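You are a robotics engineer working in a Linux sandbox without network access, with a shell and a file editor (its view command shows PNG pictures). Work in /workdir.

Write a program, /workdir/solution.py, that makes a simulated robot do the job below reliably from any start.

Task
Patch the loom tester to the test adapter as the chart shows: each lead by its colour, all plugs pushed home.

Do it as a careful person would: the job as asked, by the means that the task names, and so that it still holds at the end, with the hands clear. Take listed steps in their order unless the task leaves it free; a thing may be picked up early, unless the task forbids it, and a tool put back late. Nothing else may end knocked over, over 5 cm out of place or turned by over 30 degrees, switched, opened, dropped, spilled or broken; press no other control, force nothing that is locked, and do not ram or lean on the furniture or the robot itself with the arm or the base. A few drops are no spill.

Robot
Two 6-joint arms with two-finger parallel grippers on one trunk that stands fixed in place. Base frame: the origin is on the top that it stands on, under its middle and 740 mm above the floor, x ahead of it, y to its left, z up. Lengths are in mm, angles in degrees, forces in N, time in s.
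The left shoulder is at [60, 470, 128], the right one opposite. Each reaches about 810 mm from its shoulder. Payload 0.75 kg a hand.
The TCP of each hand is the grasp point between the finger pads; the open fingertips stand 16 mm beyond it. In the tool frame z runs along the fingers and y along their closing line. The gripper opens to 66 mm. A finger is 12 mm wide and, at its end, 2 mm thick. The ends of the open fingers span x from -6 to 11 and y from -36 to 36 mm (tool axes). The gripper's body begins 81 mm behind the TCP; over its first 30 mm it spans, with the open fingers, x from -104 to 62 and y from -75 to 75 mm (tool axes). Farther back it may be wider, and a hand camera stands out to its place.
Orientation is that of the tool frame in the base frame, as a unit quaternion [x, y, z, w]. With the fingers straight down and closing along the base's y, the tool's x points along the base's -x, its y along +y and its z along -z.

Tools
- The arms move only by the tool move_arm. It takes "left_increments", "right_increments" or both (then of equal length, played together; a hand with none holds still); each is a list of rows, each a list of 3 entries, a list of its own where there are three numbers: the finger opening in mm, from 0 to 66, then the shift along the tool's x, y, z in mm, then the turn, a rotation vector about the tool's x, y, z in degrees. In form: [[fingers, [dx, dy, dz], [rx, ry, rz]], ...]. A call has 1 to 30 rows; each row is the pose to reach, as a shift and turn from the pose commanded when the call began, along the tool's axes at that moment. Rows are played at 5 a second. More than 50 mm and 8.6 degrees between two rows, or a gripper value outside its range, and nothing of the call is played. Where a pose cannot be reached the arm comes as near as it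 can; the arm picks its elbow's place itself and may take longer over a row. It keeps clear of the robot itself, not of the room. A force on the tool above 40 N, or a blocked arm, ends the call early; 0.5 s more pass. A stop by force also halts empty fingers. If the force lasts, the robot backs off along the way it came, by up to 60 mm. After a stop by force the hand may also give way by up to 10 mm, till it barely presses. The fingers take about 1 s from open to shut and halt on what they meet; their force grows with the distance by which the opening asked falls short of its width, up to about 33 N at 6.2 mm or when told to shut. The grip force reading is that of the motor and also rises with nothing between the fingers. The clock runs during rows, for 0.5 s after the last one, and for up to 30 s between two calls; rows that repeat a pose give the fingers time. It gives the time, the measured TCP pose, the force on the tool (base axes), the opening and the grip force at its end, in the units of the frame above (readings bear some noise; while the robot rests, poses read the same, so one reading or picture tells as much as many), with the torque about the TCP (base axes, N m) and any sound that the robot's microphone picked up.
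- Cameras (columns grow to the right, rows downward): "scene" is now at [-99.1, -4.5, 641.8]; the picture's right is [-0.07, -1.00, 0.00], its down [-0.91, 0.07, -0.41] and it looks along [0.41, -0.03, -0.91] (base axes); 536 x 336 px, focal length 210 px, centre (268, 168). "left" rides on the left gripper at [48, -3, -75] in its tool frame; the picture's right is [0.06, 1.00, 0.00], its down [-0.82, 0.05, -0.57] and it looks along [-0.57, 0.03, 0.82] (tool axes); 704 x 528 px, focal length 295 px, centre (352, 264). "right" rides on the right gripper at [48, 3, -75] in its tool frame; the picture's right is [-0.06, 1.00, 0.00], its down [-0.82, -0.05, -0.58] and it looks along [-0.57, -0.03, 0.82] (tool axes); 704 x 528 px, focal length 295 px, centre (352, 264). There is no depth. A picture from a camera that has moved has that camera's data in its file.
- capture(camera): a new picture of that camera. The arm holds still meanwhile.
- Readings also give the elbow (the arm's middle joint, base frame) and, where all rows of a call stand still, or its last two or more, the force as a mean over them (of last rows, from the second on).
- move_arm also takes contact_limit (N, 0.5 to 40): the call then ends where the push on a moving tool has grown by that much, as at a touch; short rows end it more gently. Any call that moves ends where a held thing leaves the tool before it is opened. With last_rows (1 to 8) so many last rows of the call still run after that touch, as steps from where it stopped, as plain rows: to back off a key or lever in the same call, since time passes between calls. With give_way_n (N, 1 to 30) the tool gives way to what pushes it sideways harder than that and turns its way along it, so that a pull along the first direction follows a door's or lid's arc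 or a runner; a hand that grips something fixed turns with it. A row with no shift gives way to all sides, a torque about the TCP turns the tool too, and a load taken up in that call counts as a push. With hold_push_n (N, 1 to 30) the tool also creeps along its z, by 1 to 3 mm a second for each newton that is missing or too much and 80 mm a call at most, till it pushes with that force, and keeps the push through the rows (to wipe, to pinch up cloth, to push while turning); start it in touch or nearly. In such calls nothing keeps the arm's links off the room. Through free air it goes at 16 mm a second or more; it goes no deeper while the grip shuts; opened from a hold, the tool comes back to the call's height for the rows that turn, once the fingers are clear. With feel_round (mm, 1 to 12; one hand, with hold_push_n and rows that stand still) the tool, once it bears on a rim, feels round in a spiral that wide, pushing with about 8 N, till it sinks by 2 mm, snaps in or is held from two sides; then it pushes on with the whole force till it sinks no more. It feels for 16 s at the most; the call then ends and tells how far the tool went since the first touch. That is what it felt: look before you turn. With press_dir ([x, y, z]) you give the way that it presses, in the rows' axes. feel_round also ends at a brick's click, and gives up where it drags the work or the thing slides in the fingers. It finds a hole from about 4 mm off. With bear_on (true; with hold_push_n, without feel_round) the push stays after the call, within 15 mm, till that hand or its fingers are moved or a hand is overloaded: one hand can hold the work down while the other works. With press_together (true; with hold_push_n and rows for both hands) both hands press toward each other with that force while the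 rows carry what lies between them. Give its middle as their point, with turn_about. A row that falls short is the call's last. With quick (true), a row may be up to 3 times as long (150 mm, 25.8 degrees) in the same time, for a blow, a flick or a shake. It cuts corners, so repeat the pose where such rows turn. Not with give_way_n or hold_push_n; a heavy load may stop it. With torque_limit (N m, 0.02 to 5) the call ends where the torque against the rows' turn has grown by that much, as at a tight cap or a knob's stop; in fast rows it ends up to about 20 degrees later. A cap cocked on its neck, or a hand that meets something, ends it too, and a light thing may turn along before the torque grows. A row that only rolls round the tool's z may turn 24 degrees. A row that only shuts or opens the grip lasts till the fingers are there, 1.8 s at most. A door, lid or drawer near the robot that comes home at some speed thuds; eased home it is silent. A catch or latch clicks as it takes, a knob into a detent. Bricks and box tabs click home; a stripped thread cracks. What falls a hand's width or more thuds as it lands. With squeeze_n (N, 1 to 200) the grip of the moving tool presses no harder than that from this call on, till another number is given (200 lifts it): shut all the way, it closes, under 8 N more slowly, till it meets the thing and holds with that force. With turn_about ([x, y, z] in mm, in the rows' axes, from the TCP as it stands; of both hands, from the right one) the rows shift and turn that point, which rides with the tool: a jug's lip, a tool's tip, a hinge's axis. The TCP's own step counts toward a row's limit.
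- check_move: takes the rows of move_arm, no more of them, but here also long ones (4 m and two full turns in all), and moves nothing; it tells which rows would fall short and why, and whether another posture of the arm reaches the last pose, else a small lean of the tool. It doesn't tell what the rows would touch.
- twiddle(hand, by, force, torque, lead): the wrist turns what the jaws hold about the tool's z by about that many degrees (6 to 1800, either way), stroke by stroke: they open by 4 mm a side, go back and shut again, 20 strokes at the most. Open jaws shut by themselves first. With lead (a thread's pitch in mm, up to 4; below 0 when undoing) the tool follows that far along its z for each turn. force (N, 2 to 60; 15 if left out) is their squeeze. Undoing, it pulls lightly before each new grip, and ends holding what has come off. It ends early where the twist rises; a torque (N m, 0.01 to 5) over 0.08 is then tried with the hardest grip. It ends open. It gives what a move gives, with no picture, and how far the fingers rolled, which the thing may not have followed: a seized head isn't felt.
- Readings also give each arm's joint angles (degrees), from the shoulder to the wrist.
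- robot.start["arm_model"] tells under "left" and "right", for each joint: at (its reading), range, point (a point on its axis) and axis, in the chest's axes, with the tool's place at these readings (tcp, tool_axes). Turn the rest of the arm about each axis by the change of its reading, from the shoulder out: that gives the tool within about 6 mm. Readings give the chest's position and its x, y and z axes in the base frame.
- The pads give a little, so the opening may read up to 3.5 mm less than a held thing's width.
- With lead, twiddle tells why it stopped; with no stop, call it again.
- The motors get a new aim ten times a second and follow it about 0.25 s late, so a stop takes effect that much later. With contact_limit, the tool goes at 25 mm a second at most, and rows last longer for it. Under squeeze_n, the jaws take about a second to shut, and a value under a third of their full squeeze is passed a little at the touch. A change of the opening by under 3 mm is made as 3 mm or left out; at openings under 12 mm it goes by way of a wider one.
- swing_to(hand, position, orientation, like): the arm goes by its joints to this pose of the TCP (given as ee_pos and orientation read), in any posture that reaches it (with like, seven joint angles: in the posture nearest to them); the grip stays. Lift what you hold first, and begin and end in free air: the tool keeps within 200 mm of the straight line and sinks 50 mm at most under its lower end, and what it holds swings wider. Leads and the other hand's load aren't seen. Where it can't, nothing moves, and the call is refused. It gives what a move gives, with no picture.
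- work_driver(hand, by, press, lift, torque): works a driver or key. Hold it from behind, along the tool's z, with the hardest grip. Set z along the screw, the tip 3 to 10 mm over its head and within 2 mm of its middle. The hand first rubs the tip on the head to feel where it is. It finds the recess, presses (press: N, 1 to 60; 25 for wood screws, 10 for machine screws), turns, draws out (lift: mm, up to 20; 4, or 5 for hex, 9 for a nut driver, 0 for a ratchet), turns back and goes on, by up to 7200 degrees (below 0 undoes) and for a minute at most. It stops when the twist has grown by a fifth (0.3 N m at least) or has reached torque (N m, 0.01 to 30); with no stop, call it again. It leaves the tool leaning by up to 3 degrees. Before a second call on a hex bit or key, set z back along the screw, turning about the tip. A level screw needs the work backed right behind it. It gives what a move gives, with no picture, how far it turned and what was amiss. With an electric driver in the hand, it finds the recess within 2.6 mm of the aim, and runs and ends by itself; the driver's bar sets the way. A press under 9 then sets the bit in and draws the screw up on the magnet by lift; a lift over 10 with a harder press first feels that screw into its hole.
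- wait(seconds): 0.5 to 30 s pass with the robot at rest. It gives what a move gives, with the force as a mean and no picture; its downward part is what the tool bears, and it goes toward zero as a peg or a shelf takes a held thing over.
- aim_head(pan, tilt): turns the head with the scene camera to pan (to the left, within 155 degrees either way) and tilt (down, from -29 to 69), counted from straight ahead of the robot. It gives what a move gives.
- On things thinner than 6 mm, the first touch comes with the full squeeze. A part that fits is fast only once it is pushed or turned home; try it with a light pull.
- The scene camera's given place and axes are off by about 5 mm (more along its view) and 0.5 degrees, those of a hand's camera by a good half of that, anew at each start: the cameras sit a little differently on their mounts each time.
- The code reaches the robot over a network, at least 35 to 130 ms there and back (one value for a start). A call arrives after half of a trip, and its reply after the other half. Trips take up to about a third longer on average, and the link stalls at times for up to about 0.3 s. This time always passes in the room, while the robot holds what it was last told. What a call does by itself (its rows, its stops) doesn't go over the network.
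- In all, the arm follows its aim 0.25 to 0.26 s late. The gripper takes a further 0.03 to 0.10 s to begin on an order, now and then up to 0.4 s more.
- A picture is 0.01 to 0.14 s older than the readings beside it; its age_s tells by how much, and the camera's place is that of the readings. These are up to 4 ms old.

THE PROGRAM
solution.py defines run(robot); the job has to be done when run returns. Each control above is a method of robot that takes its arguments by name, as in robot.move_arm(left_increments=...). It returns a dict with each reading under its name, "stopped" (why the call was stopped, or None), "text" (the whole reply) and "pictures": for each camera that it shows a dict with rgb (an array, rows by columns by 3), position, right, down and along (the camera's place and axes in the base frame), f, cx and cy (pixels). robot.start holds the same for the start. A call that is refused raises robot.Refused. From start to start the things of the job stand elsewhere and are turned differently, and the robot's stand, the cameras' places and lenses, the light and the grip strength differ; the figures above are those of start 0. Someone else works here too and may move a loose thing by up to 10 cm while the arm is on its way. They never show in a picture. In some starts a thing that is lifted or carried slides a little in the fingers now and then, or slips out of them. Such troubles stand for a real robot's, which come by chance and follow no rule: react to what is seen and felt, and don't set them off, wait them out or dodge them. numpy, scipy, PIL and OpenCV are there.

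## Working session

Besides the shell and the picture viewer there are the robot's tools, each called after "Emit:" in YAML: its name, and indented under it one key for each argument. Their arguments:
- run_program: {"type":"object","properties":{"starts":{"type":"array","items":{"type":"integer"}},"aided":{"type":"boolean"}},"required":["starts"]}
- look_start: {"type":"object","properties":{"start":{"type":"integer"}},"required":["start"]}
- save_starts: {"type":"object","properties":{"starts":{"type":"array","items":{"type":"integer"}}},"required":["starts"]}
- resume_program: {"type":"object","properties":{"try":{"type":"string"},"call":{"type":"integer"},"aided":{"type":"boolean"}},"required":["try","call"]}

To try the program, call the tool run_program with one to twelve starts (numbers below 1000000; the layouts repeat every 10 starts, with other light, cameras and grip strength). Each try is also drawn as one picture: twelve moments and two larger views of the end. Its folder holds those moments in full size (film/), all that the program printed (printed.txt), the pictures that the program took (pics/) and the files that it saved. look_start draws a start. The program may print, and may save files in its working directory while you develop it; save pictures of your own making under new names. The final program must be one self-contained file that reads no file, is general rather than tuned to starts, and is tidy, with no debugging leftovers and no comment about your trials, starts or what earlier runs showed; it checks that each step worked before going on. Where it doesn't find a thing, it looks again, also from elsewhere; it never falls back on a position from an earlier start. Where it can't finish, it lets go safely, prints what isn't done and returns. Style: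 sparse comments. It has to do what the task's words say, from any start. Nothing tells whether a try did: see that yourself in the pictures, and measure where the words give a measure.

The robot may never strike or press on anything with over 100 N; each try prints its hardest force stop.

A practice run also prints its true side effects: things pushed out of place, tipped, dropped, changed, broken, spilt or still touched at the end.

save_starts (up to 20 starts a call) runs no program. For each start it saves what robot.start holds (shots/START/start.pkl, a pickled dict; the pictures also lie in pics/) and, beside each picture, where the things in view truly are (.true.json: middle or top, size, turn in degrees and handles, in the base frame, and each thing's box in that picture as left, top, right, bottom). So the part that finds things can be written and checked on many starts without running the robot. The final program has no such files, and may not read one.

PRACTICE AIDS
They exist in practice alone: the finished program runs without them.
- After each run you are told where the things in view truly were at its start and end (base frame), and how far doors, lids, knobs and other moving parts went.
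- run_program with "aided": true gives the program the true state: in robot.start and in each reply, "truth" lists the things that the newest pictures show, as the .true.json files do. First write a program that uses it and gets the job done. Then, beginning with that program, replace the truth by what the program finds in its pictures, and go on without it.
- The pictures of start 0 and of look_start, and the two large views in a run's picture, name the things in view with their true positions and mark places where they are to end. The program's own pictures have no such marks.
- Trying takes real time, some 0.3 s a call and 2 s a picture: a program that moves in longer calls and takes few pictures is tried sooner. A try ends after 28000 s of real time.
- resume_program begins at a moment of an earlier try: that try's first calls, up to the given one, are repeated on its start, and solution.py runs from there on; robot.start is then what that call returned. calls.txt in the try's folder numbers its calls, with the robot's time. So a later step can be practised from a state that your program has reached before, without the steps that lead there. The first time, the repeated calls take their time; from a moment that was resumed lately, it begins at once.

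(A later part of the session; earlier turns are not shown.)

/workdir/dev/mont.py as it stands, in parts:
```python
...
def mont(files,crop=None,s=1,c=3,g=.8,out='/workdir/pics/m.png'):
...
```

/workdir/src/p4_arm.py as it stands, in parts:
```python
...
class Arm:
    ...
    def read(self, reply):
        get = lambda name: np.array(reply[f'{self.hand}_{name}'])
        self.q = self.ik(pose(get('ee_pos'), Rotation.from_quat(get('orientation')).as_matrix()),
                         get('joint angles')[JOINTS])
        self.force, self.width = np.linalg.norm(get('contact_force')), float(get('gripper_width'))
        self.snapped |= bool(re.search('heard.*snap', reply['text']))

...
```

```bash
cd /workdir && python dev/dig.py 022; grep -n -B6 -A4 'stopped in' runs/022_start105/printed.txt | cut -c1-190 | head -30
```

```text
022_start100 35:Lred pull113 g(30,29,0,1,17) F11 | 70:Rred g(30,-8,0,-3,24) F11 | 102:Lyel pull36 g(30,15,0,-3,24) F12 | 138:Ryel g(25,-29,0,1,24) F11 | 178:Lgre pull69 g(30,0,0,-3,17) F12 | 212:Rgre g(30,-29,0,-3,24) F10 | 241:Rbla pull34 F13 | 276:Lbla g(30,15,0,-3,24) F11 | 309:Rblu F15 | 343:Lblu F13 | final | All ten plugs are home. | calls 406 robot s 590.6 cpu 51
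022_start101 38:Rbla g(30,-22,0,-3,24) F11 | 68:Ryel pull28 g(0,-29,0,26,10) move(27.93,60) | 88:Lyel g(30,22,0,-3,24) F12 | 118:Lbla g(25,15,0,-3,24) F13 | 149:Ryel g(30,-22,0,-3,24) F11 | 182:Lgre pull122 F11 | 216:Rgre STOP !!the right arm was stopped in row 8 (right hand): the held thing left t | 232:Rgre g(30,0,0,1,24) F13 | 267:Lred F13 | 301:Rred F12 | 332:Lblu F12 | 363:Rblu F10 | final | All ten plugs are home. | calls 423 robot s 678.3 cpu 53
022_start102 35:Ryel g(0,-22,0,26,14) move(40,90) | 54:Lgre g(30,8,0,-3,24) F13 | 89:Lyel g(0,15,0,26,14) move(20,-90) | 113:Rgre g(30,-8,0,-3,24) F12 | 145:Lred F11 | 174:Rred F11 | 206:Rbla F13 | 239:Lbla F15 | 275:Rblu F11 | 308:Lblu F10 | 340:Lyel F11 | 368:Ryel g(30,0,0,1,24) F13 | final | All ten plugs are home. | calls 424 robot s 653.7 cpu 52
022_start103 38:Lgre pull97 g(30,22,0,-10,17) F11 | 76:Rbla pull100 g(0,0,0,1,17,hi) move(99.85,80) | 100:Ryel g(30,-22,0,-3,24) F15 | 141:Lyel g(30,0,8,-10,24,hi) F10 | 180:Rgre g(25,-15,0,-10,24) F13 | 222:Lbla g(30,15,0,-3,24) F13 | 255:Rbla F13 | 292:Lred g(30,0,0,-3,17) F15 | 329:Rred F12 | 362:Rblu F13 | 404:Lblu F11 | final | All ten plugs are home. | calls 463 robot s 689.4 cpu 53
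022_start104 32:Lbla g(30,29,0,-7,24) F12 | 65:Rbla g(30,0,0,-3,17,hi) F13 | 101:Ryel pull37 g(0,0,0,-3,17,hi) move(36.58,40) | 117:Lyel g(30,15,8,-3,24) F11 | 158:Ryel g(30,-15,0,-3,24) F11 | 189:Lgre pull27 g(30,8,0,-3,24) F12 | 222:Rgre g(30,-8,0,-3,24) F11 | 258:Rblu F10 | 288:Lblu F12 | 317:Lred pull122 g(30,0,0,-10,17,hi) thud STOP !!the left arm was stopped in row 16 (left hand): the held thing left th | 332:Rred F11 | 364:Lred F12 | final | All ten plugs are home. | calls 423 robot s 605.8 cpu 48
022_start105 35:Ryel g(30,-29,-16,-10,24) F12 | 74:Lyel g(30,29,8,-3,24) F11 | 105:Rbla pull37 g(0,0,8,-10,20,hi) !!the black plug is not where it was | 124:Rbla pull37 g(30,0,16,-3,24,hi) !!the right arm does not get to its place | 141:Rbla pull37 g(0,0,8,-7,24,hi) STOP !!the right arm was stopped in row 4 (right hand): the force on the tool | 155:Lgre pull25 g(30,29,8,-3,20) F12 | 188:Rgre g(30,-22,0,-3,24) F12 | 220:Rbla pull37 g(30,29,0,-3,24) !!the fingers did not shut on the black plug alone | 244:Rblu F12 | 274:Lblu F12 | 309:Lred F11 | 337:Rbla pull38 g(30,29,8,-7,24) !!the right arm cannot turn that way | 380:Lbla g(25,29,-8,1,24) F12 | 412:Rbla g(30,8,16,1,24) wide F10 | 451:Rred F11 | final | All ten plugs are home. | calls 505 robot s 738.5 cpu 61
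022_start106 35:Lgre pull77 g(0,29,0,26,10) move(77.44,-80) | 51:Ryel pull52 g(0,-15,0,26,14) move(51.87,90) | 70:Lyel g(30,22,0,-3,24) F15 | 112:Ryel F11 | 147:Rgre g(30,-8,0,-3,24) F10 | 179:Lgre g(30,8,0,-3,24) F11 | 216:Lred g(30,0,0,-3,24,hi) F11 | 249:Rred F11 | 281:Lbla F11 | 314:Rbla F15 | 350:Rblu F10 | 383:Lblu F12 | final | All ten plugs are home. | calls 445 robot s 675.7 cpu 51
022_start107 32:Ryel g(25,-29,0,1,24) F11 | 66:Lyel g(0,29,0,26,14) move(40,-90) | 85:Lgre F11 | 114:Rgre F11 | 143:Lyel F12 | 172:Lred F13 | 205:Rred miss miss miss miss miss miss F13 | 279:Rbla pull57 g(30,0,0,1,17) F10 | 312:Lbla F10 | 345:Rblu F11 | 377:Lblu F11 | final | All ten plugs are home. | calls 429 robot s 611.5 cpu 48
022_start108 43:Lred pull50 g(30,29,8,-3,20) F15 | 77:Rbla g(30,0,-16,-10,24,hi) F11 | 109:Rred g(0,-8,0,26,10) move(0,55) | 127:Rblu pull103 g(0,0,0,-3,17,hi) move(103.10,90) | 142:Ryel g(0,-8,0,26,14) move(20,80) | 163:Lbla g(30,0,8,-3,20,hi) F10 | 193:Lyel pull39 g(25,15,0,1,24) F10 | 220:Rred g(0,0,0,26,10) move(40,50) | 238:Ryel g(30,0,0,-3,17,hi) F13 | 269:Lgre pull71 g(30,29,0,7,20) move(70.90,-40) STOP !!the left arm was stopped in row 12 (left hand): the force on the tool  STOP STOP | 284:Rgre STOP !!the left arm was stopped in row 3 (left hand): the force on the tool p | 287:Rred STOP !!the left arm was stopped in row 3 (left hand): the force on the tool p | 290:Lgre g(30,29,0,1,24) F11 | 322:Rgre g(30,0,0,1,24,hi) F12 | 351:Lblu g(30,8,0,-3,24) F11 | 379:Rblu g(30,0,0,-3,17,hi) F13 | 414:Rred F12 | final | All ten plugs are home. | calls 469 robot s 683.1 cpu 56
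022_start109 35:Rgre g(30,-8,0,-3,24) F11 | 64:Ryel g(0,0,0,7,17,hi) move(0,55) | 82:Lgre g(30,8,0,-3,24) F12 | 115:Lyel g(30,29,0,1,24) F11 | 143:Ryel g(30,0,-16,-3,24) F13 | 173:Rbla F15 | 207:Lbla F11 | 240:Lred pull66 g(30,0,0,-10,20,hi) miss miss F11 | 283:Rred g(30,-15,-8,-3,24) F12 | 320:Rblu F13 | 353:Lblu F13 | final | All ten plugs are home. | calls 411 robot s 619.6 cpu 51
92-[141#29] options ((-4.07 1 black) (3.82 0 green) (12.51 1 blue) (14.11 0 red))
93-[141#29] === next right black () 37.06
94-[143#30] plugs {black:(149.90 -236.98 85.48 1.61)}
95-[146#30] grasp {pitch:0 roll:0 skew:8 along:-7 opening:24 floor:3.50 width:11.40 for_plugging:False cost:28.60} 75.60 4.22 5.95
96-[150#30] settle 2 1.38
97-[151#31] near [ 0.1 -3.7 -0.3  0.5 -0.   0.5] 0.39
98:   [152] move_arm: stopped in row 4 (right hand): the force on the tool passed its limit at 48 N (the readings are from after the
99:black plug, right side: the right arm was stopped in row 4 (right hand): the force on the tool passed its limit at 48 N (the readings are from after the stop); the commanded pose is now t
100-[155#31] options ((3.82 0 green) (7.93 1 black) (12.51 1 blue) (14.11 0 red))
101-[155#31] === next left green () 25.49
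102-[158#32] plugs {green:(197.64 252.03 87.24 2.13)}
103-[159#32] grasp {pitch:30 roll:29 skew:8 along:-3 opening:20 floor:0 width:11.40 for_plugging:True cost:7.45} 9.11 8.46 0.00
```

```bash
cd /workdir && grep -n -B7 -A4 'stopped in' runs/022_start108/printed.txt | cut -c1-190 | head -70
```

```text
183-[273#44] grasp {pitch:30 roll:29 skew:0 along:7 opening:20 floor:0 width:11.40 for_plugging:False cost:28.05} 33.79 9.94 4.53
184-[275#44] settle 0 0.77
185-[276#45] near [-0.2  0.  -0.1 -0.7 -0.4  1.5] 0.74
186-[277#45] settle 0 0.75
187-[278#45] down [ 0.5  0.1  1.4 -0.  -0.1  0. ]
188-[281#45] shut [-0.4 -0.2  0.6 -0.3 -0.1 -0.1] 11.20
189-[281#45] place (61.00 70.90 -40)
190:   [282] move_arm: stopped in row 12 (left hand): the force on the tool passed its limit at 40 N (the readings are from after the
191:green plug, left side: the left arm was stopped in row 12 (left hand): the force on the tool passed its limit at 40 N (the readings are from after the stop); the commanded pose is now th
192:   [284] move_arm: stopped in row 4 (left hand): the force on the tool passed its limit at 52 N (the readings are from after the 
193:the left arm was stopped in row 4 (left hand): the force on the tool passed its limit at 52 N (the readings are from after the stop); the commanded pose is now the measured one
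194-[284#45] options ((5.65 1 green) (10.83 1 red) (15.59 0 green) (17.75 1 blue))
195-[284#45] === next right green () 0
196:   [285] move_arm: stopped in row 3 (left hand): the force on the tool passed its limit at 51 N (the readings are from after the 
197:green plug, right side: the left arm was stopped in row 3 (left hand): the force on the tool passed its limit at 51 N (the readings are from after the stop); the commanded pose is now th
198-[287#45] options ((10.83 1 red) (15.59 0 green) (17.65 1 green) (17.75 1 blue))
199-[287#45] === next right red () 0
200:   [288] move_arm: stopped in row 3 (left hand): the force on the tool passed its limit at 58 N (the readings are from after the 
201:red plug, right side: the left arm was stopped in row 3 (left hand): the force on the tool passed its limit at 58 N (the readings are from after the stop); the commanded pose is now the 
202-[290#45] options ((15.59 0 green) (17.65 1 green) (17.75 1 blue) (21.22 0 blue))
203-[290#45] === next left green () 0
204-[292#46] plugs {green:(168.57 244.06 117.40 1.87) blue:(211.07 307.36 76.47 1.96)}
205-[294#47] plugs {green:(169.00 243.47 117.65 2.00) blue:(211.22 307.25 76.53 2.29)}
```

View /workdir/runs/022_start108/film.png

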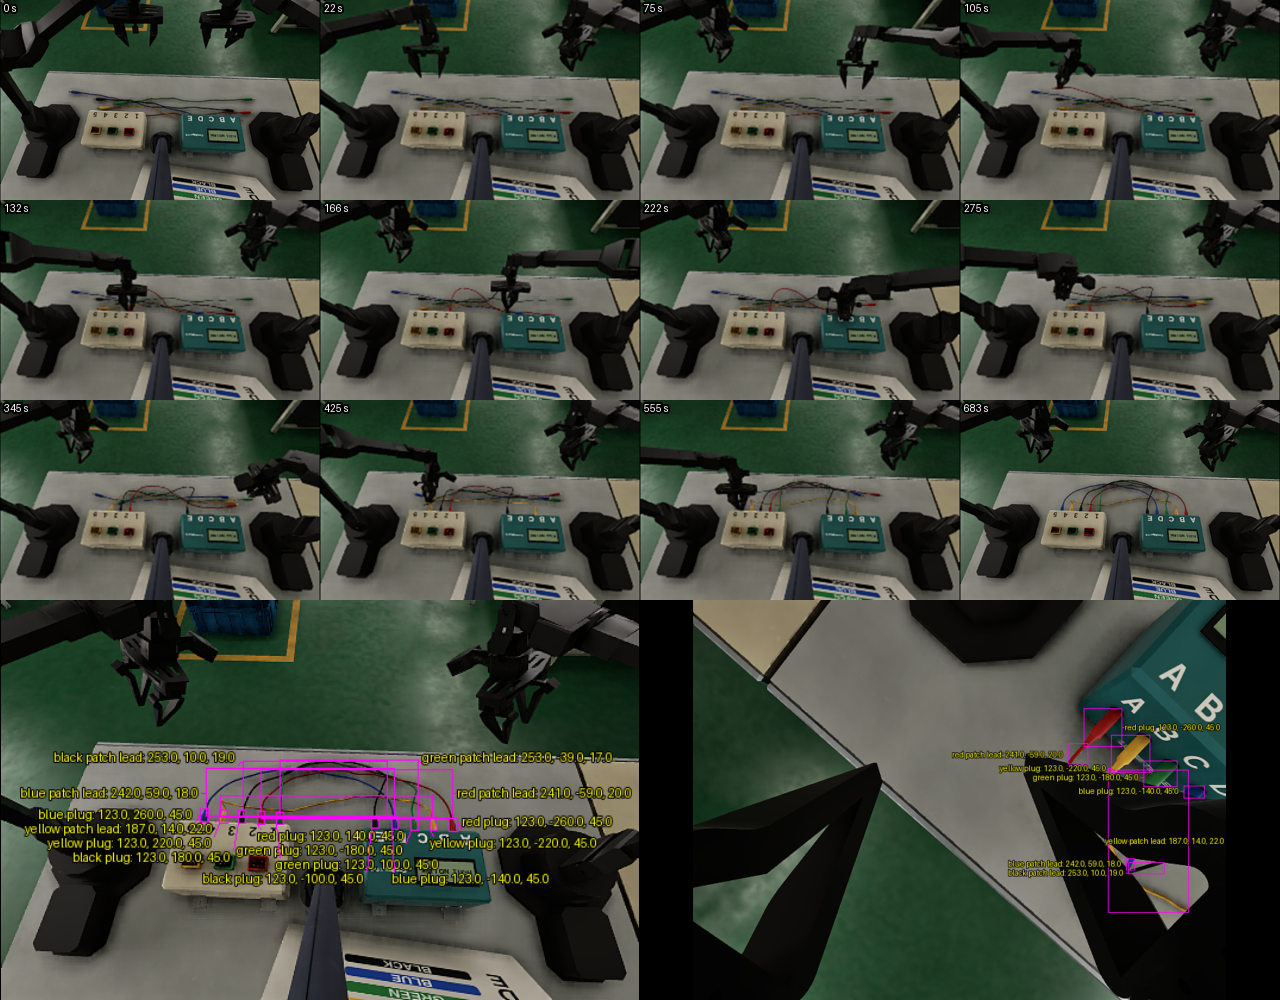

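```bash
cd /workdir && sed -n 172,184p runs/022_start108/printed.txt | cut -c1-220; sed -n 280,293p runs/022_start108/calls.txt | cut -c1-260; ls runs/022_start108/pics | sed -n 44,50p; cat dev/mont.py
```

```text
[260#42] push 10 [-11.1  -1.1   1. ] [-0.4  0.3  0.2] [ 5.2 -6.2  0.8] False
[261#42] push 11 [-12.2  -0.9   0.4] [-0.2  0.2  0. ] [ 6.9 -5.1  0.1] False
[262#42] push 12 [-14.8  -0.6   1. ] [-0.6  0.7  0.1] [ 6.7 -5.2 -0.5] False
   [263] move_arm: heard: snap
[263#42] push 13 [-17.6  -0.5   0.6] [-0.2  0.1  0.1] [ 7.8 -4.4 -1.9] True
[264#42] push 15 [-18.1  -0.5   0.7] [-0.2  0.1  0.1] [10.5 -4.8 -1. ] False
[269#43] seat yellow [ 0.1 -0.   0.2] 0.99 1.00
[269#43] plugs {blue:(227.80 -284.54 -91.70 2.20)}
[269#43] options ((3.57 0 green) (10.83 1 red) (17.75 1 blue) (21.09 0 blue))
[269#43] === next left green () 70.90
[272#44] plugs {green:(173.24 193.94 114.91 2.20) blue:(212.09 308.30 75.68 1.95)}
[273#44] grasp {pitch:30 roll:29 skew:0 along:7 opening:20 floor:0 width:11.40 for_plugging:False cost:28.05} 33.79 9.94 4.53
[275#44] settle 0 0.77
280 421.3 s move_arm
281 422.3 s move_arm
282 425.1 s move_arm
283 426.3 s move_arm
284 427.9 s move_arm
285 429.6 s move_arm
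286 430.8 s move_arm
287 431.6 s swing_to
288 433.3 s move_arm
289 434.5 s move_arm
290 435.2 s swing_to
291 437.0 s move_arm
292 437.1 s capture
293 438.6 s move_arm
071_left.png
095_left.json
095_left.png
098_right.json
098_right.png
104_right.json
104_right.png
import sys,glob,numpy as np
from PIL import Image,ImageDraw
def mont(files,crop=None,s=1,c=3,g=.8,out='/workdir/pics/m.png'):
    ims=[Image.open(f).convert('RGB') for f in files]
    if crop: ims=[m.crop(crop) for m in ims]
    ims=[m.resize((int(m.width*s),int(m.height*s)),Image.BICUBIC).point(lambda v:255*(v/255)**g) for m in ims]
    w,h=ims[0].size; W=Image.new('RGB',(w*c,h*((len(ims)+c-1)//c)))
    for i,(m,f) in enumerate(zip(ims,files)):
        ImageDraw.Draw(m).text((2,2),f.split('/')[-1][:-4],fill=(255,0,255)); W.paste(m,((i%c)*w,(i//c)*h))
    W.save(out)
```

```bash
cd /workdir && awk '/^\[205#/,/^\[279#/' runs/022_start107/printed.txt | cut -c1-200 | grep -v settle | head -60
```

```text
[205#34] seat red [ 0.2 -0.  -0.2] 0.96 1.00
[205#34] plugs {}
[205#34] options ((2.59 1 red) (9.36 1 black) (10.05 1 blue) (17.11 0 blue))
[205#34] === next right red () 0
[208#35] plugs {red:(232.85 -345.50 -97.59 2.26) blue:(301.07 -277.55 -90.12 2.18)}
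[209#35] grasp {pitch:30 roll:0 skew:0 along:-3 opening:24 floor:0 width:11.40 for_plugging:True cost:0.00} 0.00 52.05 0.00
[213#36] near [-0.3  0.3  0.  -0.3  0.  -0.5] 0.90
[216#36] down [ 0.3  0.7  1.   0.1 -0.1  0. ]
[219#36] shut [ 0.4  0.5  0.8  0.1 -0.2  0.2] 11.50
[223#37] inhand [ 0.8  0.2 -0. ] [-0.1 -0.   0.4] 0.84
[223#37] rings [ 0.4 -0.1 -0.   0.  -0.  -0. ] [ 0.3 -0.1 -0. ] [0.9] pitch 30.02
[228#37] aimed 0 0 [ 132.9 -257.5   45.1]
[229#37] enter 5 [-1.6 -0.3  0.1] 14.44
[230#37] enter 9 [-1.7 -0.  -0.2] 20.28
[233#38] inhand [-0. -0. -0.] [ 0.1  0.1 -0. ] 0.88
[233#38] rings [ 0.5 -0.3  0.2 -0.  -0.1 -0. ] [ 0.5 -0.3  0.3] [0.9] pitch 29.93
[235#38] aimed 0 2.50 [ 133.  -257.8   47.9]
[236#38] enter 5 [-0.8  0.3 -0.2] 12.31
[237#38] enter 9 [-1.1  0.2 -0.5] 24.36
[240#39] inhand [-0.1 -0.  -0. ] [ 0.1  0.  -0.3] 0.89
[240#39] rings [ 0.3 -0.3  0.2 -0.  -0.   0. ] [ 0.3 -0.3  0.3] [0.9] pitch 29.93
[241#39] aimed 0 -2.50 [ 132.8 -257.4   42.6]
[242#39] enter 5 [-0.3  0.4  0. ] 17.53
[243#39] enter 9 [-0.4  0.5 -0.1] 20.68
[246#40] inhand [-0.  0. -0.] [ 0.2  0.  -0. ] 0.87
[246#40] rings [ 0.3 -0.2  0.  -0.   0.   0. ] [ 0.3 -0.2  0. ] [0.8] pitch 29.92
[247#40] aimed 0 5 [ 132.3 -258.3   50. ]
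[248#40] enter 5 [-0.   0.7 -0.2] 17.30
[249#40] enter 9 [ 0.1  0.8 -0.2] 22.78
[252#41] inhand [ 0. -0. -0.] [-0.1  0.  -0. ] 0.88
[252#41] rings [ 0.3 -0.3 -0.1  0.  -0.  -0. ] [ 0.3 -0.3 -0.1] [0.9] pitch 29.89
[254#41] aimed 0 -5 [ 132.2 -258.1   39.8]
[255#41] enter 5 [-0.2  0.4 -0.1] 17.79
[256#41] enter 9 [-0.3  0.5 -0.1] 20.22
[259#42] inhand [ 0. -0. -0.] [-0.1 -0.   0. ] 0.89
[259#42] rings [ 0.6 -0.2  0.2 -0.  -0.  -0. ] [ 0.5 -0.2  0.2] [0.9] pitch 29.93
[260#42] aimed 2.50 0 [ 132.8 -255.5   45.4]
[261#42] enter 5 [-0.6  0.4  0.1] 15.92
[262#42] enter 9 [-0.6  0.4  0. ] 19.79
[265#43] inhand [-0.  0. -0.] [ 0. -0. -0.] 0.89
[265#43] rings [ 0.  -0.2 -0.2  0.   0.  -0. ] [ 0.  -0.2 -0.3] [0.9] pitch 29.94
[266#43] aimed -2.50 0 [ 132.6 -260.1   44.5]
[267#43] enter 5 [-3.2  1.8  0.7] 14.40
[268#43] enter 9 [-5.1  1.7  0.7] 16.14
[269#43] push 6 [-6.8 -0.4  0.9] [-0.4  0.4  0.2] [ 1.3 -8.2 -1.3] False
[270#43] push 10 [-10.9  -0.7   1.4] [-0.3  0.6  0.1] [ 3.6 -5.9 -2.4] False
[271#43] push 11 [-12.1  -0.3   1.2] [-0.3  0.   0.1] [ 7.9 -4.8 -3. ] False
[272#43] push 12 [-13.6  -0.4   1.4] [-0.1  0.2  0.3] [ 8.3 -5.4 -2. ] False
   [273] move_arm: heard: snap
[273#43] push 13 [-15.6  -0.2   1.3] [-0.1  0.4  0. ] [10.1 -5.3 -1.2] True
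[274#43] push 15 [-16.   -0.1   1.2] [ 0.1  0.3 -0.1] [11.  -3.6 -3.2] False
[279#44] seat red [-0.1 -0.1 -0.2] 0.98 1.00
```

```bash
cd /workdir && sed -n 68,92p runs/022_start105/printed.txt | cut -c1-220;  awk '/^\[220#/,/^\[244#/' runs/022_start105/printed.txt | cut -c1-200;  awk '/^\[337#/,/^\[380#/' runs/022_start105/printed.txt | cut -c1-200 | grep -v settle
```

```text
[105#22] plugs {red:(312.05 204.03 67.26 2.17) green:(197.28 251.93 86.82 2.12) black:(169.19 357.06 86.98 2.20)}
[105#22] options ((0.00 1 black) (3.82 0 green) (12.53 1 blue) (14.11 0 red))
[105#22] === next right black () 37.06
[108#23] plugs {green:(150.63 -345.63 -93.91 2.07) blue:(292.96 -226.12 -92.18 2.16) black:(155.24 -209.33 -86.04 1.46)}
[110#24] plugs {green:(150.74 -345.49 -94.24 2.25) blue:(292.74 -225.78 -93.06 2.32) black:(150.03 -242.06 -91.14 1.91)}
[112#25] plugs {black:(150.49 -236.28 83.92 1.68)}
[114#26] plugs {black:(150.10 -236.73 85.66 1.68)}
[117#26] grasp {pitch:0 roll:0 skew:8 along:-10 opening:20 floor:3.50 width:11.40 for_plugging:False cost:30.20} 59.67 5.37 6.62
[120#26] settle 1 0.87
[121#27] near [ 0.1 -2.9 -0.8  0.8 -0.1 -0.5] 0.35
black plug, right side: the black plug is not where it was
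[124#27] options ((-16.06 1 black) (3.82 0 green) (12.51 1 blue) (14.11 0 red))
[124#27] === next right black () 37.06
[126#28] plugs {black:(149.92 -236.65 86.14 1.63)}
[129#28] grasp {pitch:30 roll:0 skew:16 along:-3 opening:24 floor:3.50 width:11.40 for_plugging:True cost:16.80} 64.83 3.00 6.20
[132#28] settle 1 0.55
[133#29] near [-0.5  0.9 -0.4  0.5 -0.   0.2] 0.42
   [134] move_arm: right hand out of reach, approached as far as the arm can: row 1 (row 1: the arm would meet the robot's body; 
   [135] move_arm: right hand out of reach, approached as far as the arm can: row 2 (row 2: the arm would meet the robot's body; 
   [136] move_arm: right hand out of reach, approached as far as the arm can: row 1 (row 1: the arm would meet the robot's body; 
   [137] move_arm: right hand out of reach, approached as far as the arm can: row 1 (row 1: the arm would meet the robot's body; 
   [138] move_arm: right hand out of reach, approached as far as the arm can: row 1 (row 1: the arm would meet the robot's body; 
[138#29] settle 4 14.54
black plug, right side: the right arm does not get to its place
[141#29] options ((-4.07 1 black) (3.82 0 green) (12.51 1 blue) (14.11 0 red))
[220#39] seat green [ 0.2 -0.3  0.3] 0.92 1.00
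[220#39] plugs {blue:(292.81 -225.97 -92.39 2.27)}
[220#39] options ((7.93 1 black) (12.51 1 blue) (14.40 0 red) (16.25 0 blue))
[220#39] === next right black () 37.06
[222#40] plugs {black:(150.15 -236.70 89.41 1.83)}
[227#40] grasp {pitch:30 roll:29 skew:0 along:-3 opening:24 floor:0 width:11.40 for_plugging:True cost:4.35} 14.75 9.35 0.00
[231#40] settle 1 0.57
[232#41] near [-0.6  0.4  0.3 -0.2  0.  -0.5] 0.57
[237#41] settle 4 0.85
   [238] move_arm: right hand out of reach, approached as far as the arm can: row 1 (row 1: the arm would meet the robot's body; 
[238#41] down [ 4.5 -0.3  7.3  0.2 -0.   0.3]
   [239] move_arm: right hand out of reach, approached as far as the arm can: row 1 (row 1: the arm would meet the robot's body; 
[241#41] shut [5.4 0.1 9.9 0.1 0.1 0.1] 0.00
black plug, right side: the fingers did not shut on the black plug alone
[244#41] options ((12.51 1 blue) (14.40 0 red) (16.25 0 blue) (19.95 1 black))
[337#53] seat red [ 0.   0.2 -0.4] 1.00 1.00
[337#53] plugs {black:(169.17 358.06 87.01 1.96)}
[337#53] options ((19.95 1 black) (95.37 1 red) (152.45 0 black))
[337#53] === next right black () 38.06
[340#54] plugs {black:(150.03 -236.74 89.85 1.90)}
[346#54] grasp {pitch:30 roll:29 skew:8 along:-7 opening:24 floor:0 width:11.40 for_plugging:True cost:7.95} 26.46 12.29 0.00
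[349#55] near [-0.6 -0.1 -0.  -0.1  0.  -0.8] 0.61
[355#55] down [ 0.4  0.8  0.9  0.  -0.2  0. ]
[358#55] shut [ 0.4  1.3  0.6  0.5 -0.4 -0.1] 11.50
[362#56] inhand [-0.5 -0.4 -0. ] [ 0.2  0.  -1.3] 0.44
[362#56] rings [-0.2  0.   0.7  0.  -0.  -0. ] [-0.2  0.   0.8] [1.] pitch 29.99
[367#56] aimed 0 0 [ 144.9 -102.2   45. ]
[368#56] enter 5 [ 0.  -0.7  0.3] 19.40
[369#56] enter 9 [-2.1 -1.6 -1.2] 16.35
[373#57] inhand [ 0.3  0.5 -0. ] [ 0.1  0.  -2. ] 0.35
black plug, right side: the right arm cannot turn that way
[380#57] options ((-27.56 0 black) (31.94 1 black) (95.37 1 red))
```

```bash
cd /workdir && ls runs/022_start105/pics/*.png | xargs -n1 basename | tr '\n' ' '; echo; ls runs/022_start107/pics/*.png | xargs -n1 basename | tr '\n' ' '; echo;  ls runs/022_start108/pics/*.png | xargs -n1 basename | tr '\n' ' '; cat dev/ld.py
```

```text
000_left.png 000_right.png 000_scene.png 006_left.png 010_left.png 012_left.png 015_left.png 017_left.png 019_left.png 022_left.png 024_left.png 029_right.png 031_right.png 034_right.png 036_right.png 038_right.png 041_right.png 045_right.png 057_right.png 068_right.png 088_right.png 092_left.png 094_left.png 100_left.png 111_left.png 125_left.png 128_right.png 131_right.png 133_right.png 135_right.png 143_right.png 149_right.png 157_right.png 168_right.png 177_right.png 185_left.png 189_left.png 199_left.png 218_left.png 221_right.png 226_right.png 237_right.png 252_right.png 255_right.png 265_right.png 281_right.png 285_right.png 295_right.png 310_right.png 313_left.png 317_left.png 332_left.png 347_left.png 349_left.png 353_left.png 363_left.png 377_left.png 380_right.png 389_right.png 403_right.png 414_right.png 425_left.png 429_left.png 438_left.png 455_left.png 458_right.png 461_right.png 463_right.png 465_right.png 469_right.png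 478_right.png 480_right.png 496_right.png 498_right.png 502_right.png 512_right.png 527_right.png 531_left.png 533_left.png 535_left.png 537_left.png 539_left.png 543_right.png 545_right.png 547_right.png 549_right.png 551_right.png 
000_left.png 000_right.png 000_scene.png 006_left.png 010_left.png 012_left.png 015_left.png 017_left.png 019_left.png 022_left.png 026_right.png 028_right.png 031_right.png 033_right.png 035_right.png 039_right.png 043_right.png 054_right.png 066_right.png 081_right.png 085_left.png 092_left.png 106_left.png 111_left.png 121_left.png 138_left.png 141_right.png 146_right.png 156_right.png 170_right.png 174_left.png 178_left.png 188_left.png 202_left.png 205_left.png 209_left.png 219_left.png 238_left.png 242_right.png 247_right.png 258_right.png 268_right.png 276_right.png 282_right.png 288_right.png 296_right.png 302_right.png 317_right.png 319_right.png 325_right.png 337_right.png 352_right.png 355_left.png 357_left.png 363_left.png 372_left.png 387_left.png 390_right.png 394_right.png 404_right.png 420_right.png 424_left.png 428_left.png 437_left.png 450_left.png 454_left.png 456_left.png 458_left.png 460_left.png 462_left.png 465_right.png 467_right.png 469_right.png 471_right.png 473_right.png 
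000_left.png 000_right.png 000_scene.png 006_left.png 011_right.png 016_left.png 020_left.png 022_left.png 025_left.png 027_left.png 029_left.png 032_left.png 034_left.png 039_right.png 041_right.png 044_right.png 046_right.png 048_right.png 051_right.png 055_left.png 060_left.png 071_left.png 095_left.png 098_right.png 104_right.png 114_right.png 131_right.png 134_right.png 141_right.png 154_right.png 158_right.png 170_right.png 177_right.png 195_left.png 199_left.png 211_left.png 224_left.png 226_left.png 230_left.png 240_left.png 253_left.png 256_right.png 263_right.png 275_right.png 279_right.png 288_right.png 306_right.png 309_left.png 313_left.png 330_left.png 332_left.png 336_left.png 346_left.png 362_left.png 365_right.png 369_right.png 379_right.png 392_right.png 396_left.png 400_left.png 409_left.png 422_left.png 425_right.png 427_right.png 431_right.png 444_right.png 458_right.png 460_right.png 465_right.png 474_right.png 491_right.png 495_left.png 497_left.png 499_left.png 501_left.png 503_left.png 506_right.png 508_right.png 510_right.png 512_right.png 514_right.png import pickle,time,glob,json,sys,os
from PIL import Image
def note(*a): pass
for f in sorted(glob.glob('/workdir/src/p[1-9]_*.py')): exec(open(f).read())
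np.set_printoptions(suppress=True,linewidth=220,precision=2)
def rundir(r): return glob.glob(f'/workdir/runs/{r}*')[0]
def pics(r): return [f for f in sorted(glob.glob(rundir(r)+'/pics/*.png'),key=lambda f:int(os.path.basename(f).split('_')[0])) if not os.path.basename(f).startswith('000')]
def load(r):
    L=pickle.load(open(rundir(r)+'/log.pkl','rb')); P=iter(pics(r)); out=[]
    for e in L:
        if 'who' in e: e['file']=next(P)
    return L
def view(e):
    v=View.__new__(View); v.img=np.asarray(Image.open(e['file']).convert('RGB')).astype('f4'); v.f=e['f']; v.centre=e['centre']; v.T=e['T']; v.q=e['q']; return v
```

```bash
cd /workdir && python - <<'E'
exec(open('dev/mont.py').read())
r='runs/022_start105/pics/'
mont([r+f'{n}_right.png' for n in (128,131,133,135,143,157)],s=.9,c=3,g=.7)
r='runs/022_start107/pics/'
mont([r+f'{n}_right.png' for n in (258,268,276,302)],crop=(250,120,470,340),s=3,c=2,g=.7,out='/workdir/pics/m2.png')
E
```

```text
(no output)
```

View /workdir/pics/m.png

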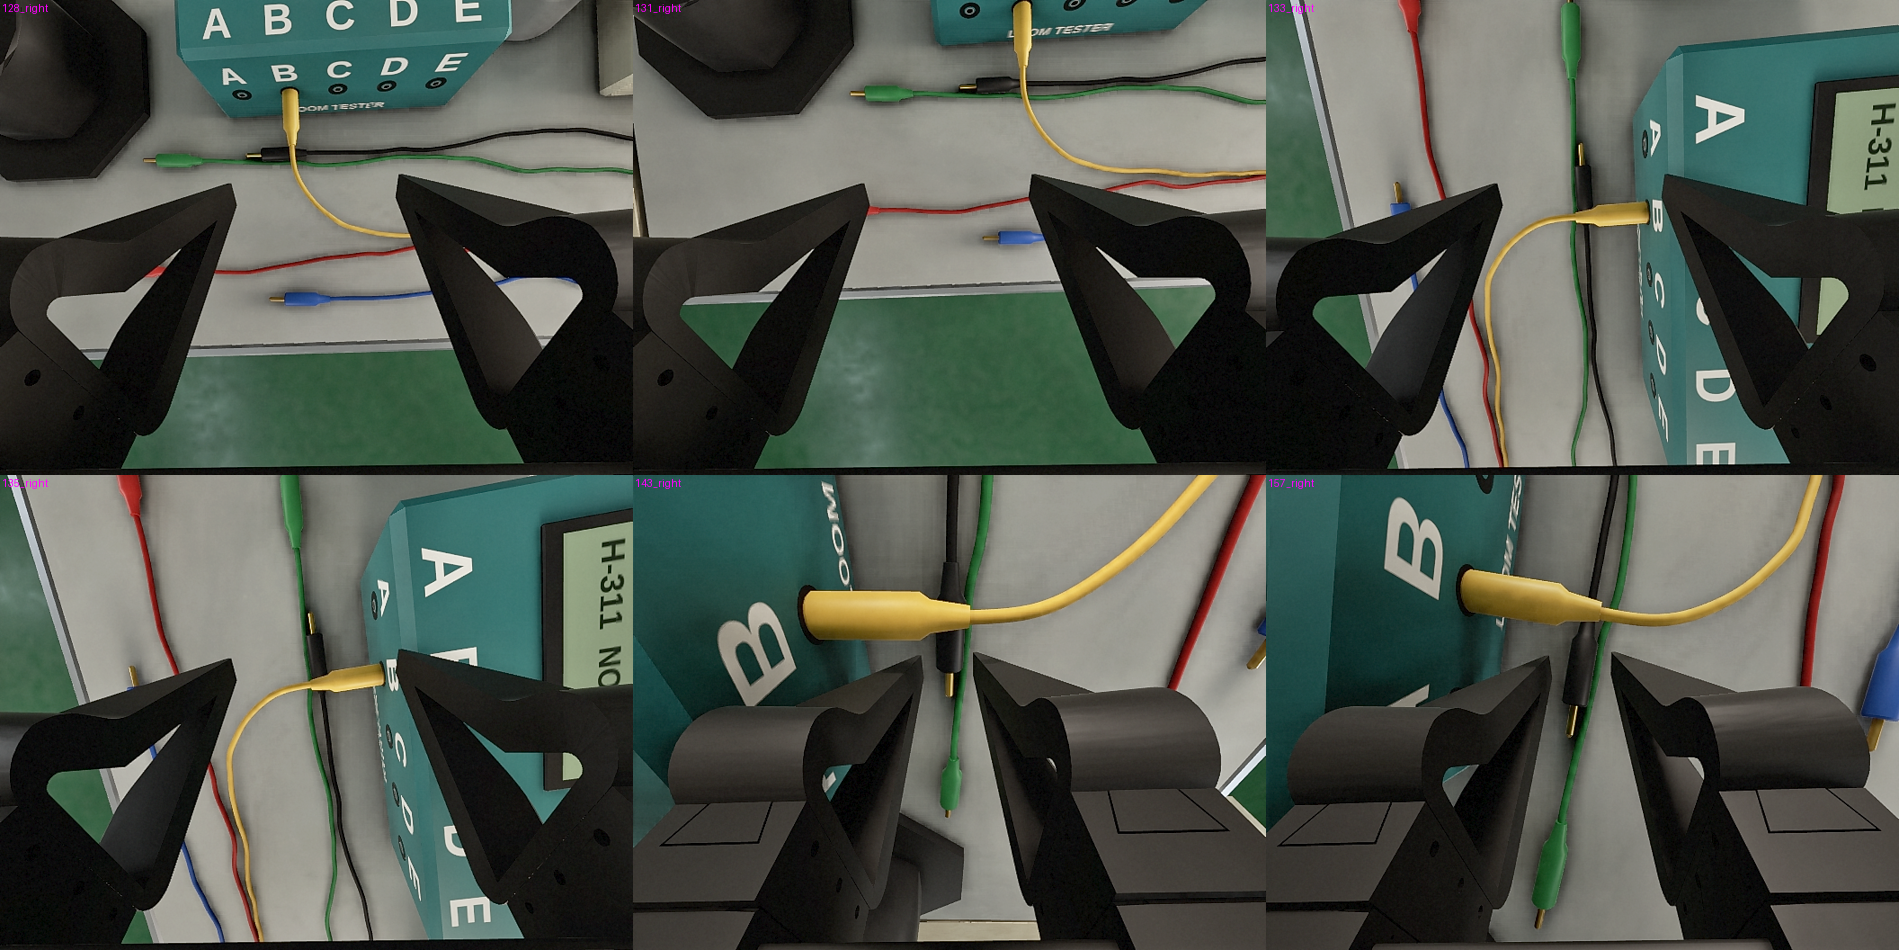

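View /workdir/pics/m2.png

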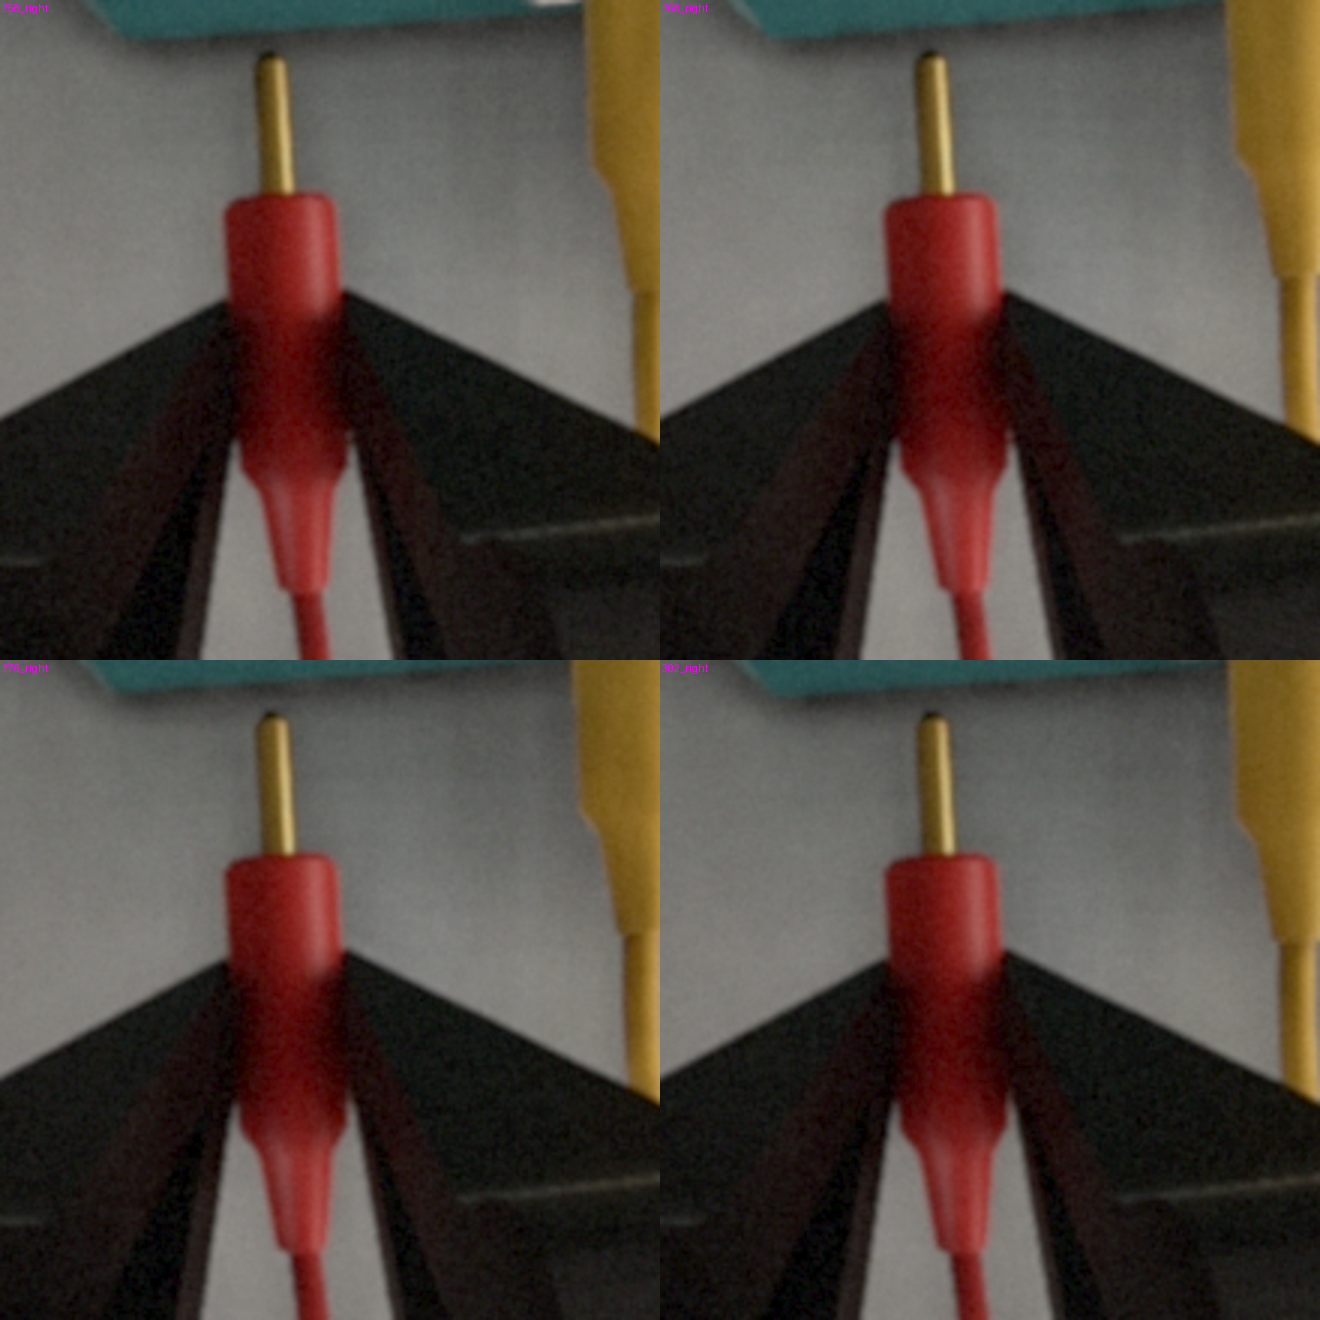

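```bash
cd /workdir && ls runs/022_start108/film; python - <<'E'
exec(open('dev/mont.py').read())
r='runs/022_start108/pics/'
mont([r+f'{n}_left.png' for n in (309,313,330,332)],s=1,c=2,g=.7)
r='runs/022_start104/pics/'
import glob
print([f.split('/')[-1] for f in sorted(glob.glob(r+'3[3-9]*.png'))])
r='runs/022_start101/pics/'
print([f.split('/')[-1] for f in sorted(glob.glob(r+'2[3-9]*.png'))])
E
awk '/^\[317#/,/^\[345#/' runs/022_start104/printed.txt | cut -c1-200 | grep -v settle; awk '/^\[216#/,/^\[245#/' runs/022_start101/printed.txt | cut -c1-200 | grep -v settle
```

```text
00_0s.png
01_22s.png
02_75s.png
03_105s.png
04_132s.png
05_166s.png
06_222s.png
07_275s.png
08_345s.png
09_425s.png
10_555s.png
11_683s.png
['333_left.png', '342_left.png', '356_left.png', '358_left.png', '363_left.png', '375_right.png', '377_right.png', '381_right.png', '392_right.png']
['236_left.png', '254_left.png', '257_right.png', '261_right.png', '273_right.png', '275_right.png', '278_right.png', '283_right.png', '293_right.png']
[317#46] seat blue [-0.1  0.1 -0.3] 1.00 1.00
[317#46] plugs {}
[317#46] options ((22.95 0 red) (155.82 1 red))
[317#46] === next left red () 122.47
[319#47] plugs {red:(263.72 140.09 94.52 1.48)}
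[320#47] grasp {pitch:30 roll:0 skew:0 along:-10 opening:17 floor:3.50 width:11.40 for_plugging:True cost:16.10} 23.05 54.07 6.95
[323#48] near [ 0.4  0.6  0.2 -1.6 -0.1 -1.4] 0.64
[325#48] down [-0.4  1.   0.9  0.1 -0.1 -0.2]
[328#48] shut [ 0.7  0.2  1.2  0.1 -0.2  0.2] 11.40
   [329] move_arm: heard: thud
   [329] move_arm: stopped in row 16 (left hand): the held thing left the tool; the commanded pose is now the measured one
red plug, left side: the left arm was stopped in row 16 (left hand): the held thing left the tool; the commanded pose is now the measured one
[332#48] options ((5.93 1 red) (12.00 0 red))
[332#48] === next right red () 0
[335#49] plugs {red:(245.05 -334.05 -104.69 2.33)}
[337#50] plugs {red:(245.00 -334.22 -104.62 2.32)}
[338#50] grasp {pitch:30 roll:0 skew:0 along:-3 opening:24 floor:0 width:11.40 for_plugging:True cost:0.00} 0.00 44.93 0.00
[341#51] near [ 0.6 -0.1  1.   0.7 -0.2 -0.1] 0.91
[343#51] down [-0.1  0.   1.5  0.1  0.1  0.2]
[346#51] shut [ 0.8 -0.5  1.4 -0.2 -0.2  0.4] 11.60
[351#52] inhand [ 0.2  0.2 -0. ] [ 0.3 -0.1  0.3] 0.89
[351#52] rings [ 0.6 -0.   0.5 -0.  -0.1  0. ] [ 0.6 -0.   0.5] [1.] pitch 30.07
[353#52] aimed 0 0 [ 142.6 -255.7   45.3]
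[354#52] enter 5 [-4.1  0.2 -0.4] 11.55
[355#52] enter 9 [-5.6 -0.1 -0.3] 12.06
[356#52] push 6 [-8.5 -0.2 -0.3] [-0.2  0.2 -0.1] [-0.8 -5.4 -2.7] False
[357#52] push 10 [-12.6  -0.5   0.6] [-0.5  0.7  0.1] [ 4.6 -3.1  0. ] False
   [358] move_arm: heard: snap
[358#52] push 11 [-15.6  -0.7   0.5] [-0.3  0.3  0.2] [ 5.3 -3.4 -2.1] True
[359#52] push 12 [-16.6  -0.3   0.1] [-0.1  0.3 -0. ] [12.  -4.2 -1.7] False
[364#53] seat red [-0.8 -0.1  0.7] 1.00 1.00
[364#53] plugs {}
[364#53] options ((-8 0 red))
[364#53] === next left red () 0
[367#54] plugs {red:(264.87 238.80 95.07 2.20)}
[369#55] plugs {red:(264.53 238.75 95.41 2.30)}
[370#55] grasp {pitch:30 roll:0 skew:0 along:-3 opening:24 floor:0 width:11.40 for_plugging:True cost:0.00} 9.00 43.98 0.00
[373#56] near [ 0.3 -0.4 -0.1  0.1  0.  -0. ] 0.87
[375#56] down [-0.4  0.7  0.9  0.2  0.   0.1]
[378#56] shut [ 1.   0.7  0.7  0.3 -0.2 -0.1] 11.40
[383#57] inhand [-0.1 -0.1 -0. ] [-0.1  0.1 -0.1] 0.83
[383#57] rings [ 0.6 -0.1  0.7 -0.  -0.1 -0. ] [ 0.6 -0.1  0.7] [1.] pitch 29.90
[387#57] aimed 0 0 [136.  137.2  45.9]
[388#57] enter 5 [-2.4 -0.1 -0.2] 15.87
[389#57] enter 9 [-5.   0.1 -0.6] 16.92
[390#57] push 6 [-7.8  0.1 -0.9] [ 0.3  0.  -0. ] [-0.3  8.4 -2.1] False
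[391#57] push 10 [-12.2   0.4   1.1] [ 0.2  0.4 -0.4] [ 14.2 -15.7  -4.8] False
[392#57] push 11 [-13.1   0.3   1. ] [ 0.1 -0.3 -0.2] [ 18.9 -15.6  -4.9] False
   [393] move_arm: heard: snap
[393#57] push 12 [-15.9   0.1   0.9] [ 0.3 -0.1 -0.3] [ 18.7 -17.   -5.4] True
[394#57] push 13 [-17.2   0.3   0.7] [ 0.4 -0.3 -0.3] [ 21.5 -18.   -6.8] False
[399#58] seat red [-0.5 -0.1 -0.2] 0.99 1.00
[399#58] plugs {}
[399#58] options ()
[403#59] seat green [-0.5 -0.3 -0.1] 0.97 1.00
[403#59] plugs {}
[405#60] seat red [-0.3 -0.  -0.1] 0.98 1.00
[405#60] plugs {}
[407#61] seat black [ 0.3 -0.  -0.5] 1.00 1.00
[407#61] plugs {}
[409#62] seat yellow [ 0.3 -0.1  0.1] 0.99 1.00
[409#62] plugs {}
[411#63] seat blue [ 0.   0.1 -0.2] 1.00 1.00
[411#63] plugs {}
[414#64] seat red [-0.1  0.2  1. ] 0.94 1.00
[414#64] plugs {}
[416#65] seat yellow [0.6 0.3 0.3] 1.00 1.00
[416#65] plugs {}
[418#66] seat green [0.4 0.1 0.1] 0.91 1.00
[418#66] plugs {}
[420#67] seat blue [-0.2  0.3  0.3] 1.00 1.00
[420#67] plugs {}
[422#68] seat black [-0.2  0.3 -1. ] 0.98 1.00
[422#68] plugs {}
All ten plugs are home.
calls 423 robot s 605.8 cpu 48
                                                                                                                                                                                                        
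[216#37] seat green [-0.2  0.1 -0.1] 0.85 1.00
[216#37] plugs {}
[216#37] options ((-15.58 1 green) (8.97 0 red) (18.12 1 red) (18.31 0 blue))
[216#37] === next right green () 0
[219#38] plugs {red:(299.39 -358.73 -86.88 2.24) green:(214.59 -330.27 -96.23 2.36)}
[220#38] grasp {pitch:30 roll:0 skew:0 along:-3 opening:24 floor:0 width:11.40 for_plugging:True cost:0.00} 0.00 23.21 0.00
[223#39] near [-0.2 -0.1  0.6  0.5 -0.1 -0.3] 0.86
[225#39] down [-0.4  0.3  1.1 -0.1  0.1  0. ]
[228#39] shut [-0.5  0.2  1.  -0.2  0.   0. ] 11.50
   [229] move_arm: stopped in row 8 (right hand): the held thing left the tool; the commanded pose is now the measured one
green plug, right side: the right arm was stopped in row 8 (right hand): the held thing left the tool; the commanded pose is now the measured one
[232#39] options ((-8 1 green) (9.01 0 red) (18.10 1 red) (18.31 0 blue))
[232#39] === next right green () 0
[234#40] plugs {blue:(322.56 -212.10 -90.39 2.26)}
[236#41] plugs {red:(299.27 -358.34 -87.28 2.17) green:(207.68 -354.42 -95.47 2.10) blue:(322.62 -212.17 -90.62 2.31)}
[238#42] plugs {green:(207.73 -354.51 -95.33 2.30)}
[240#42] grasp {pitch:30 roll:0 skew:0 along:1 opening:24 floor:0 width:11.40 for_plugging:True cost:1.20} 10.20 16.15 0.00
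[243#43] near [ 0.3 -0.   0.5  0.4 -0.  -0.1] 0.84
```

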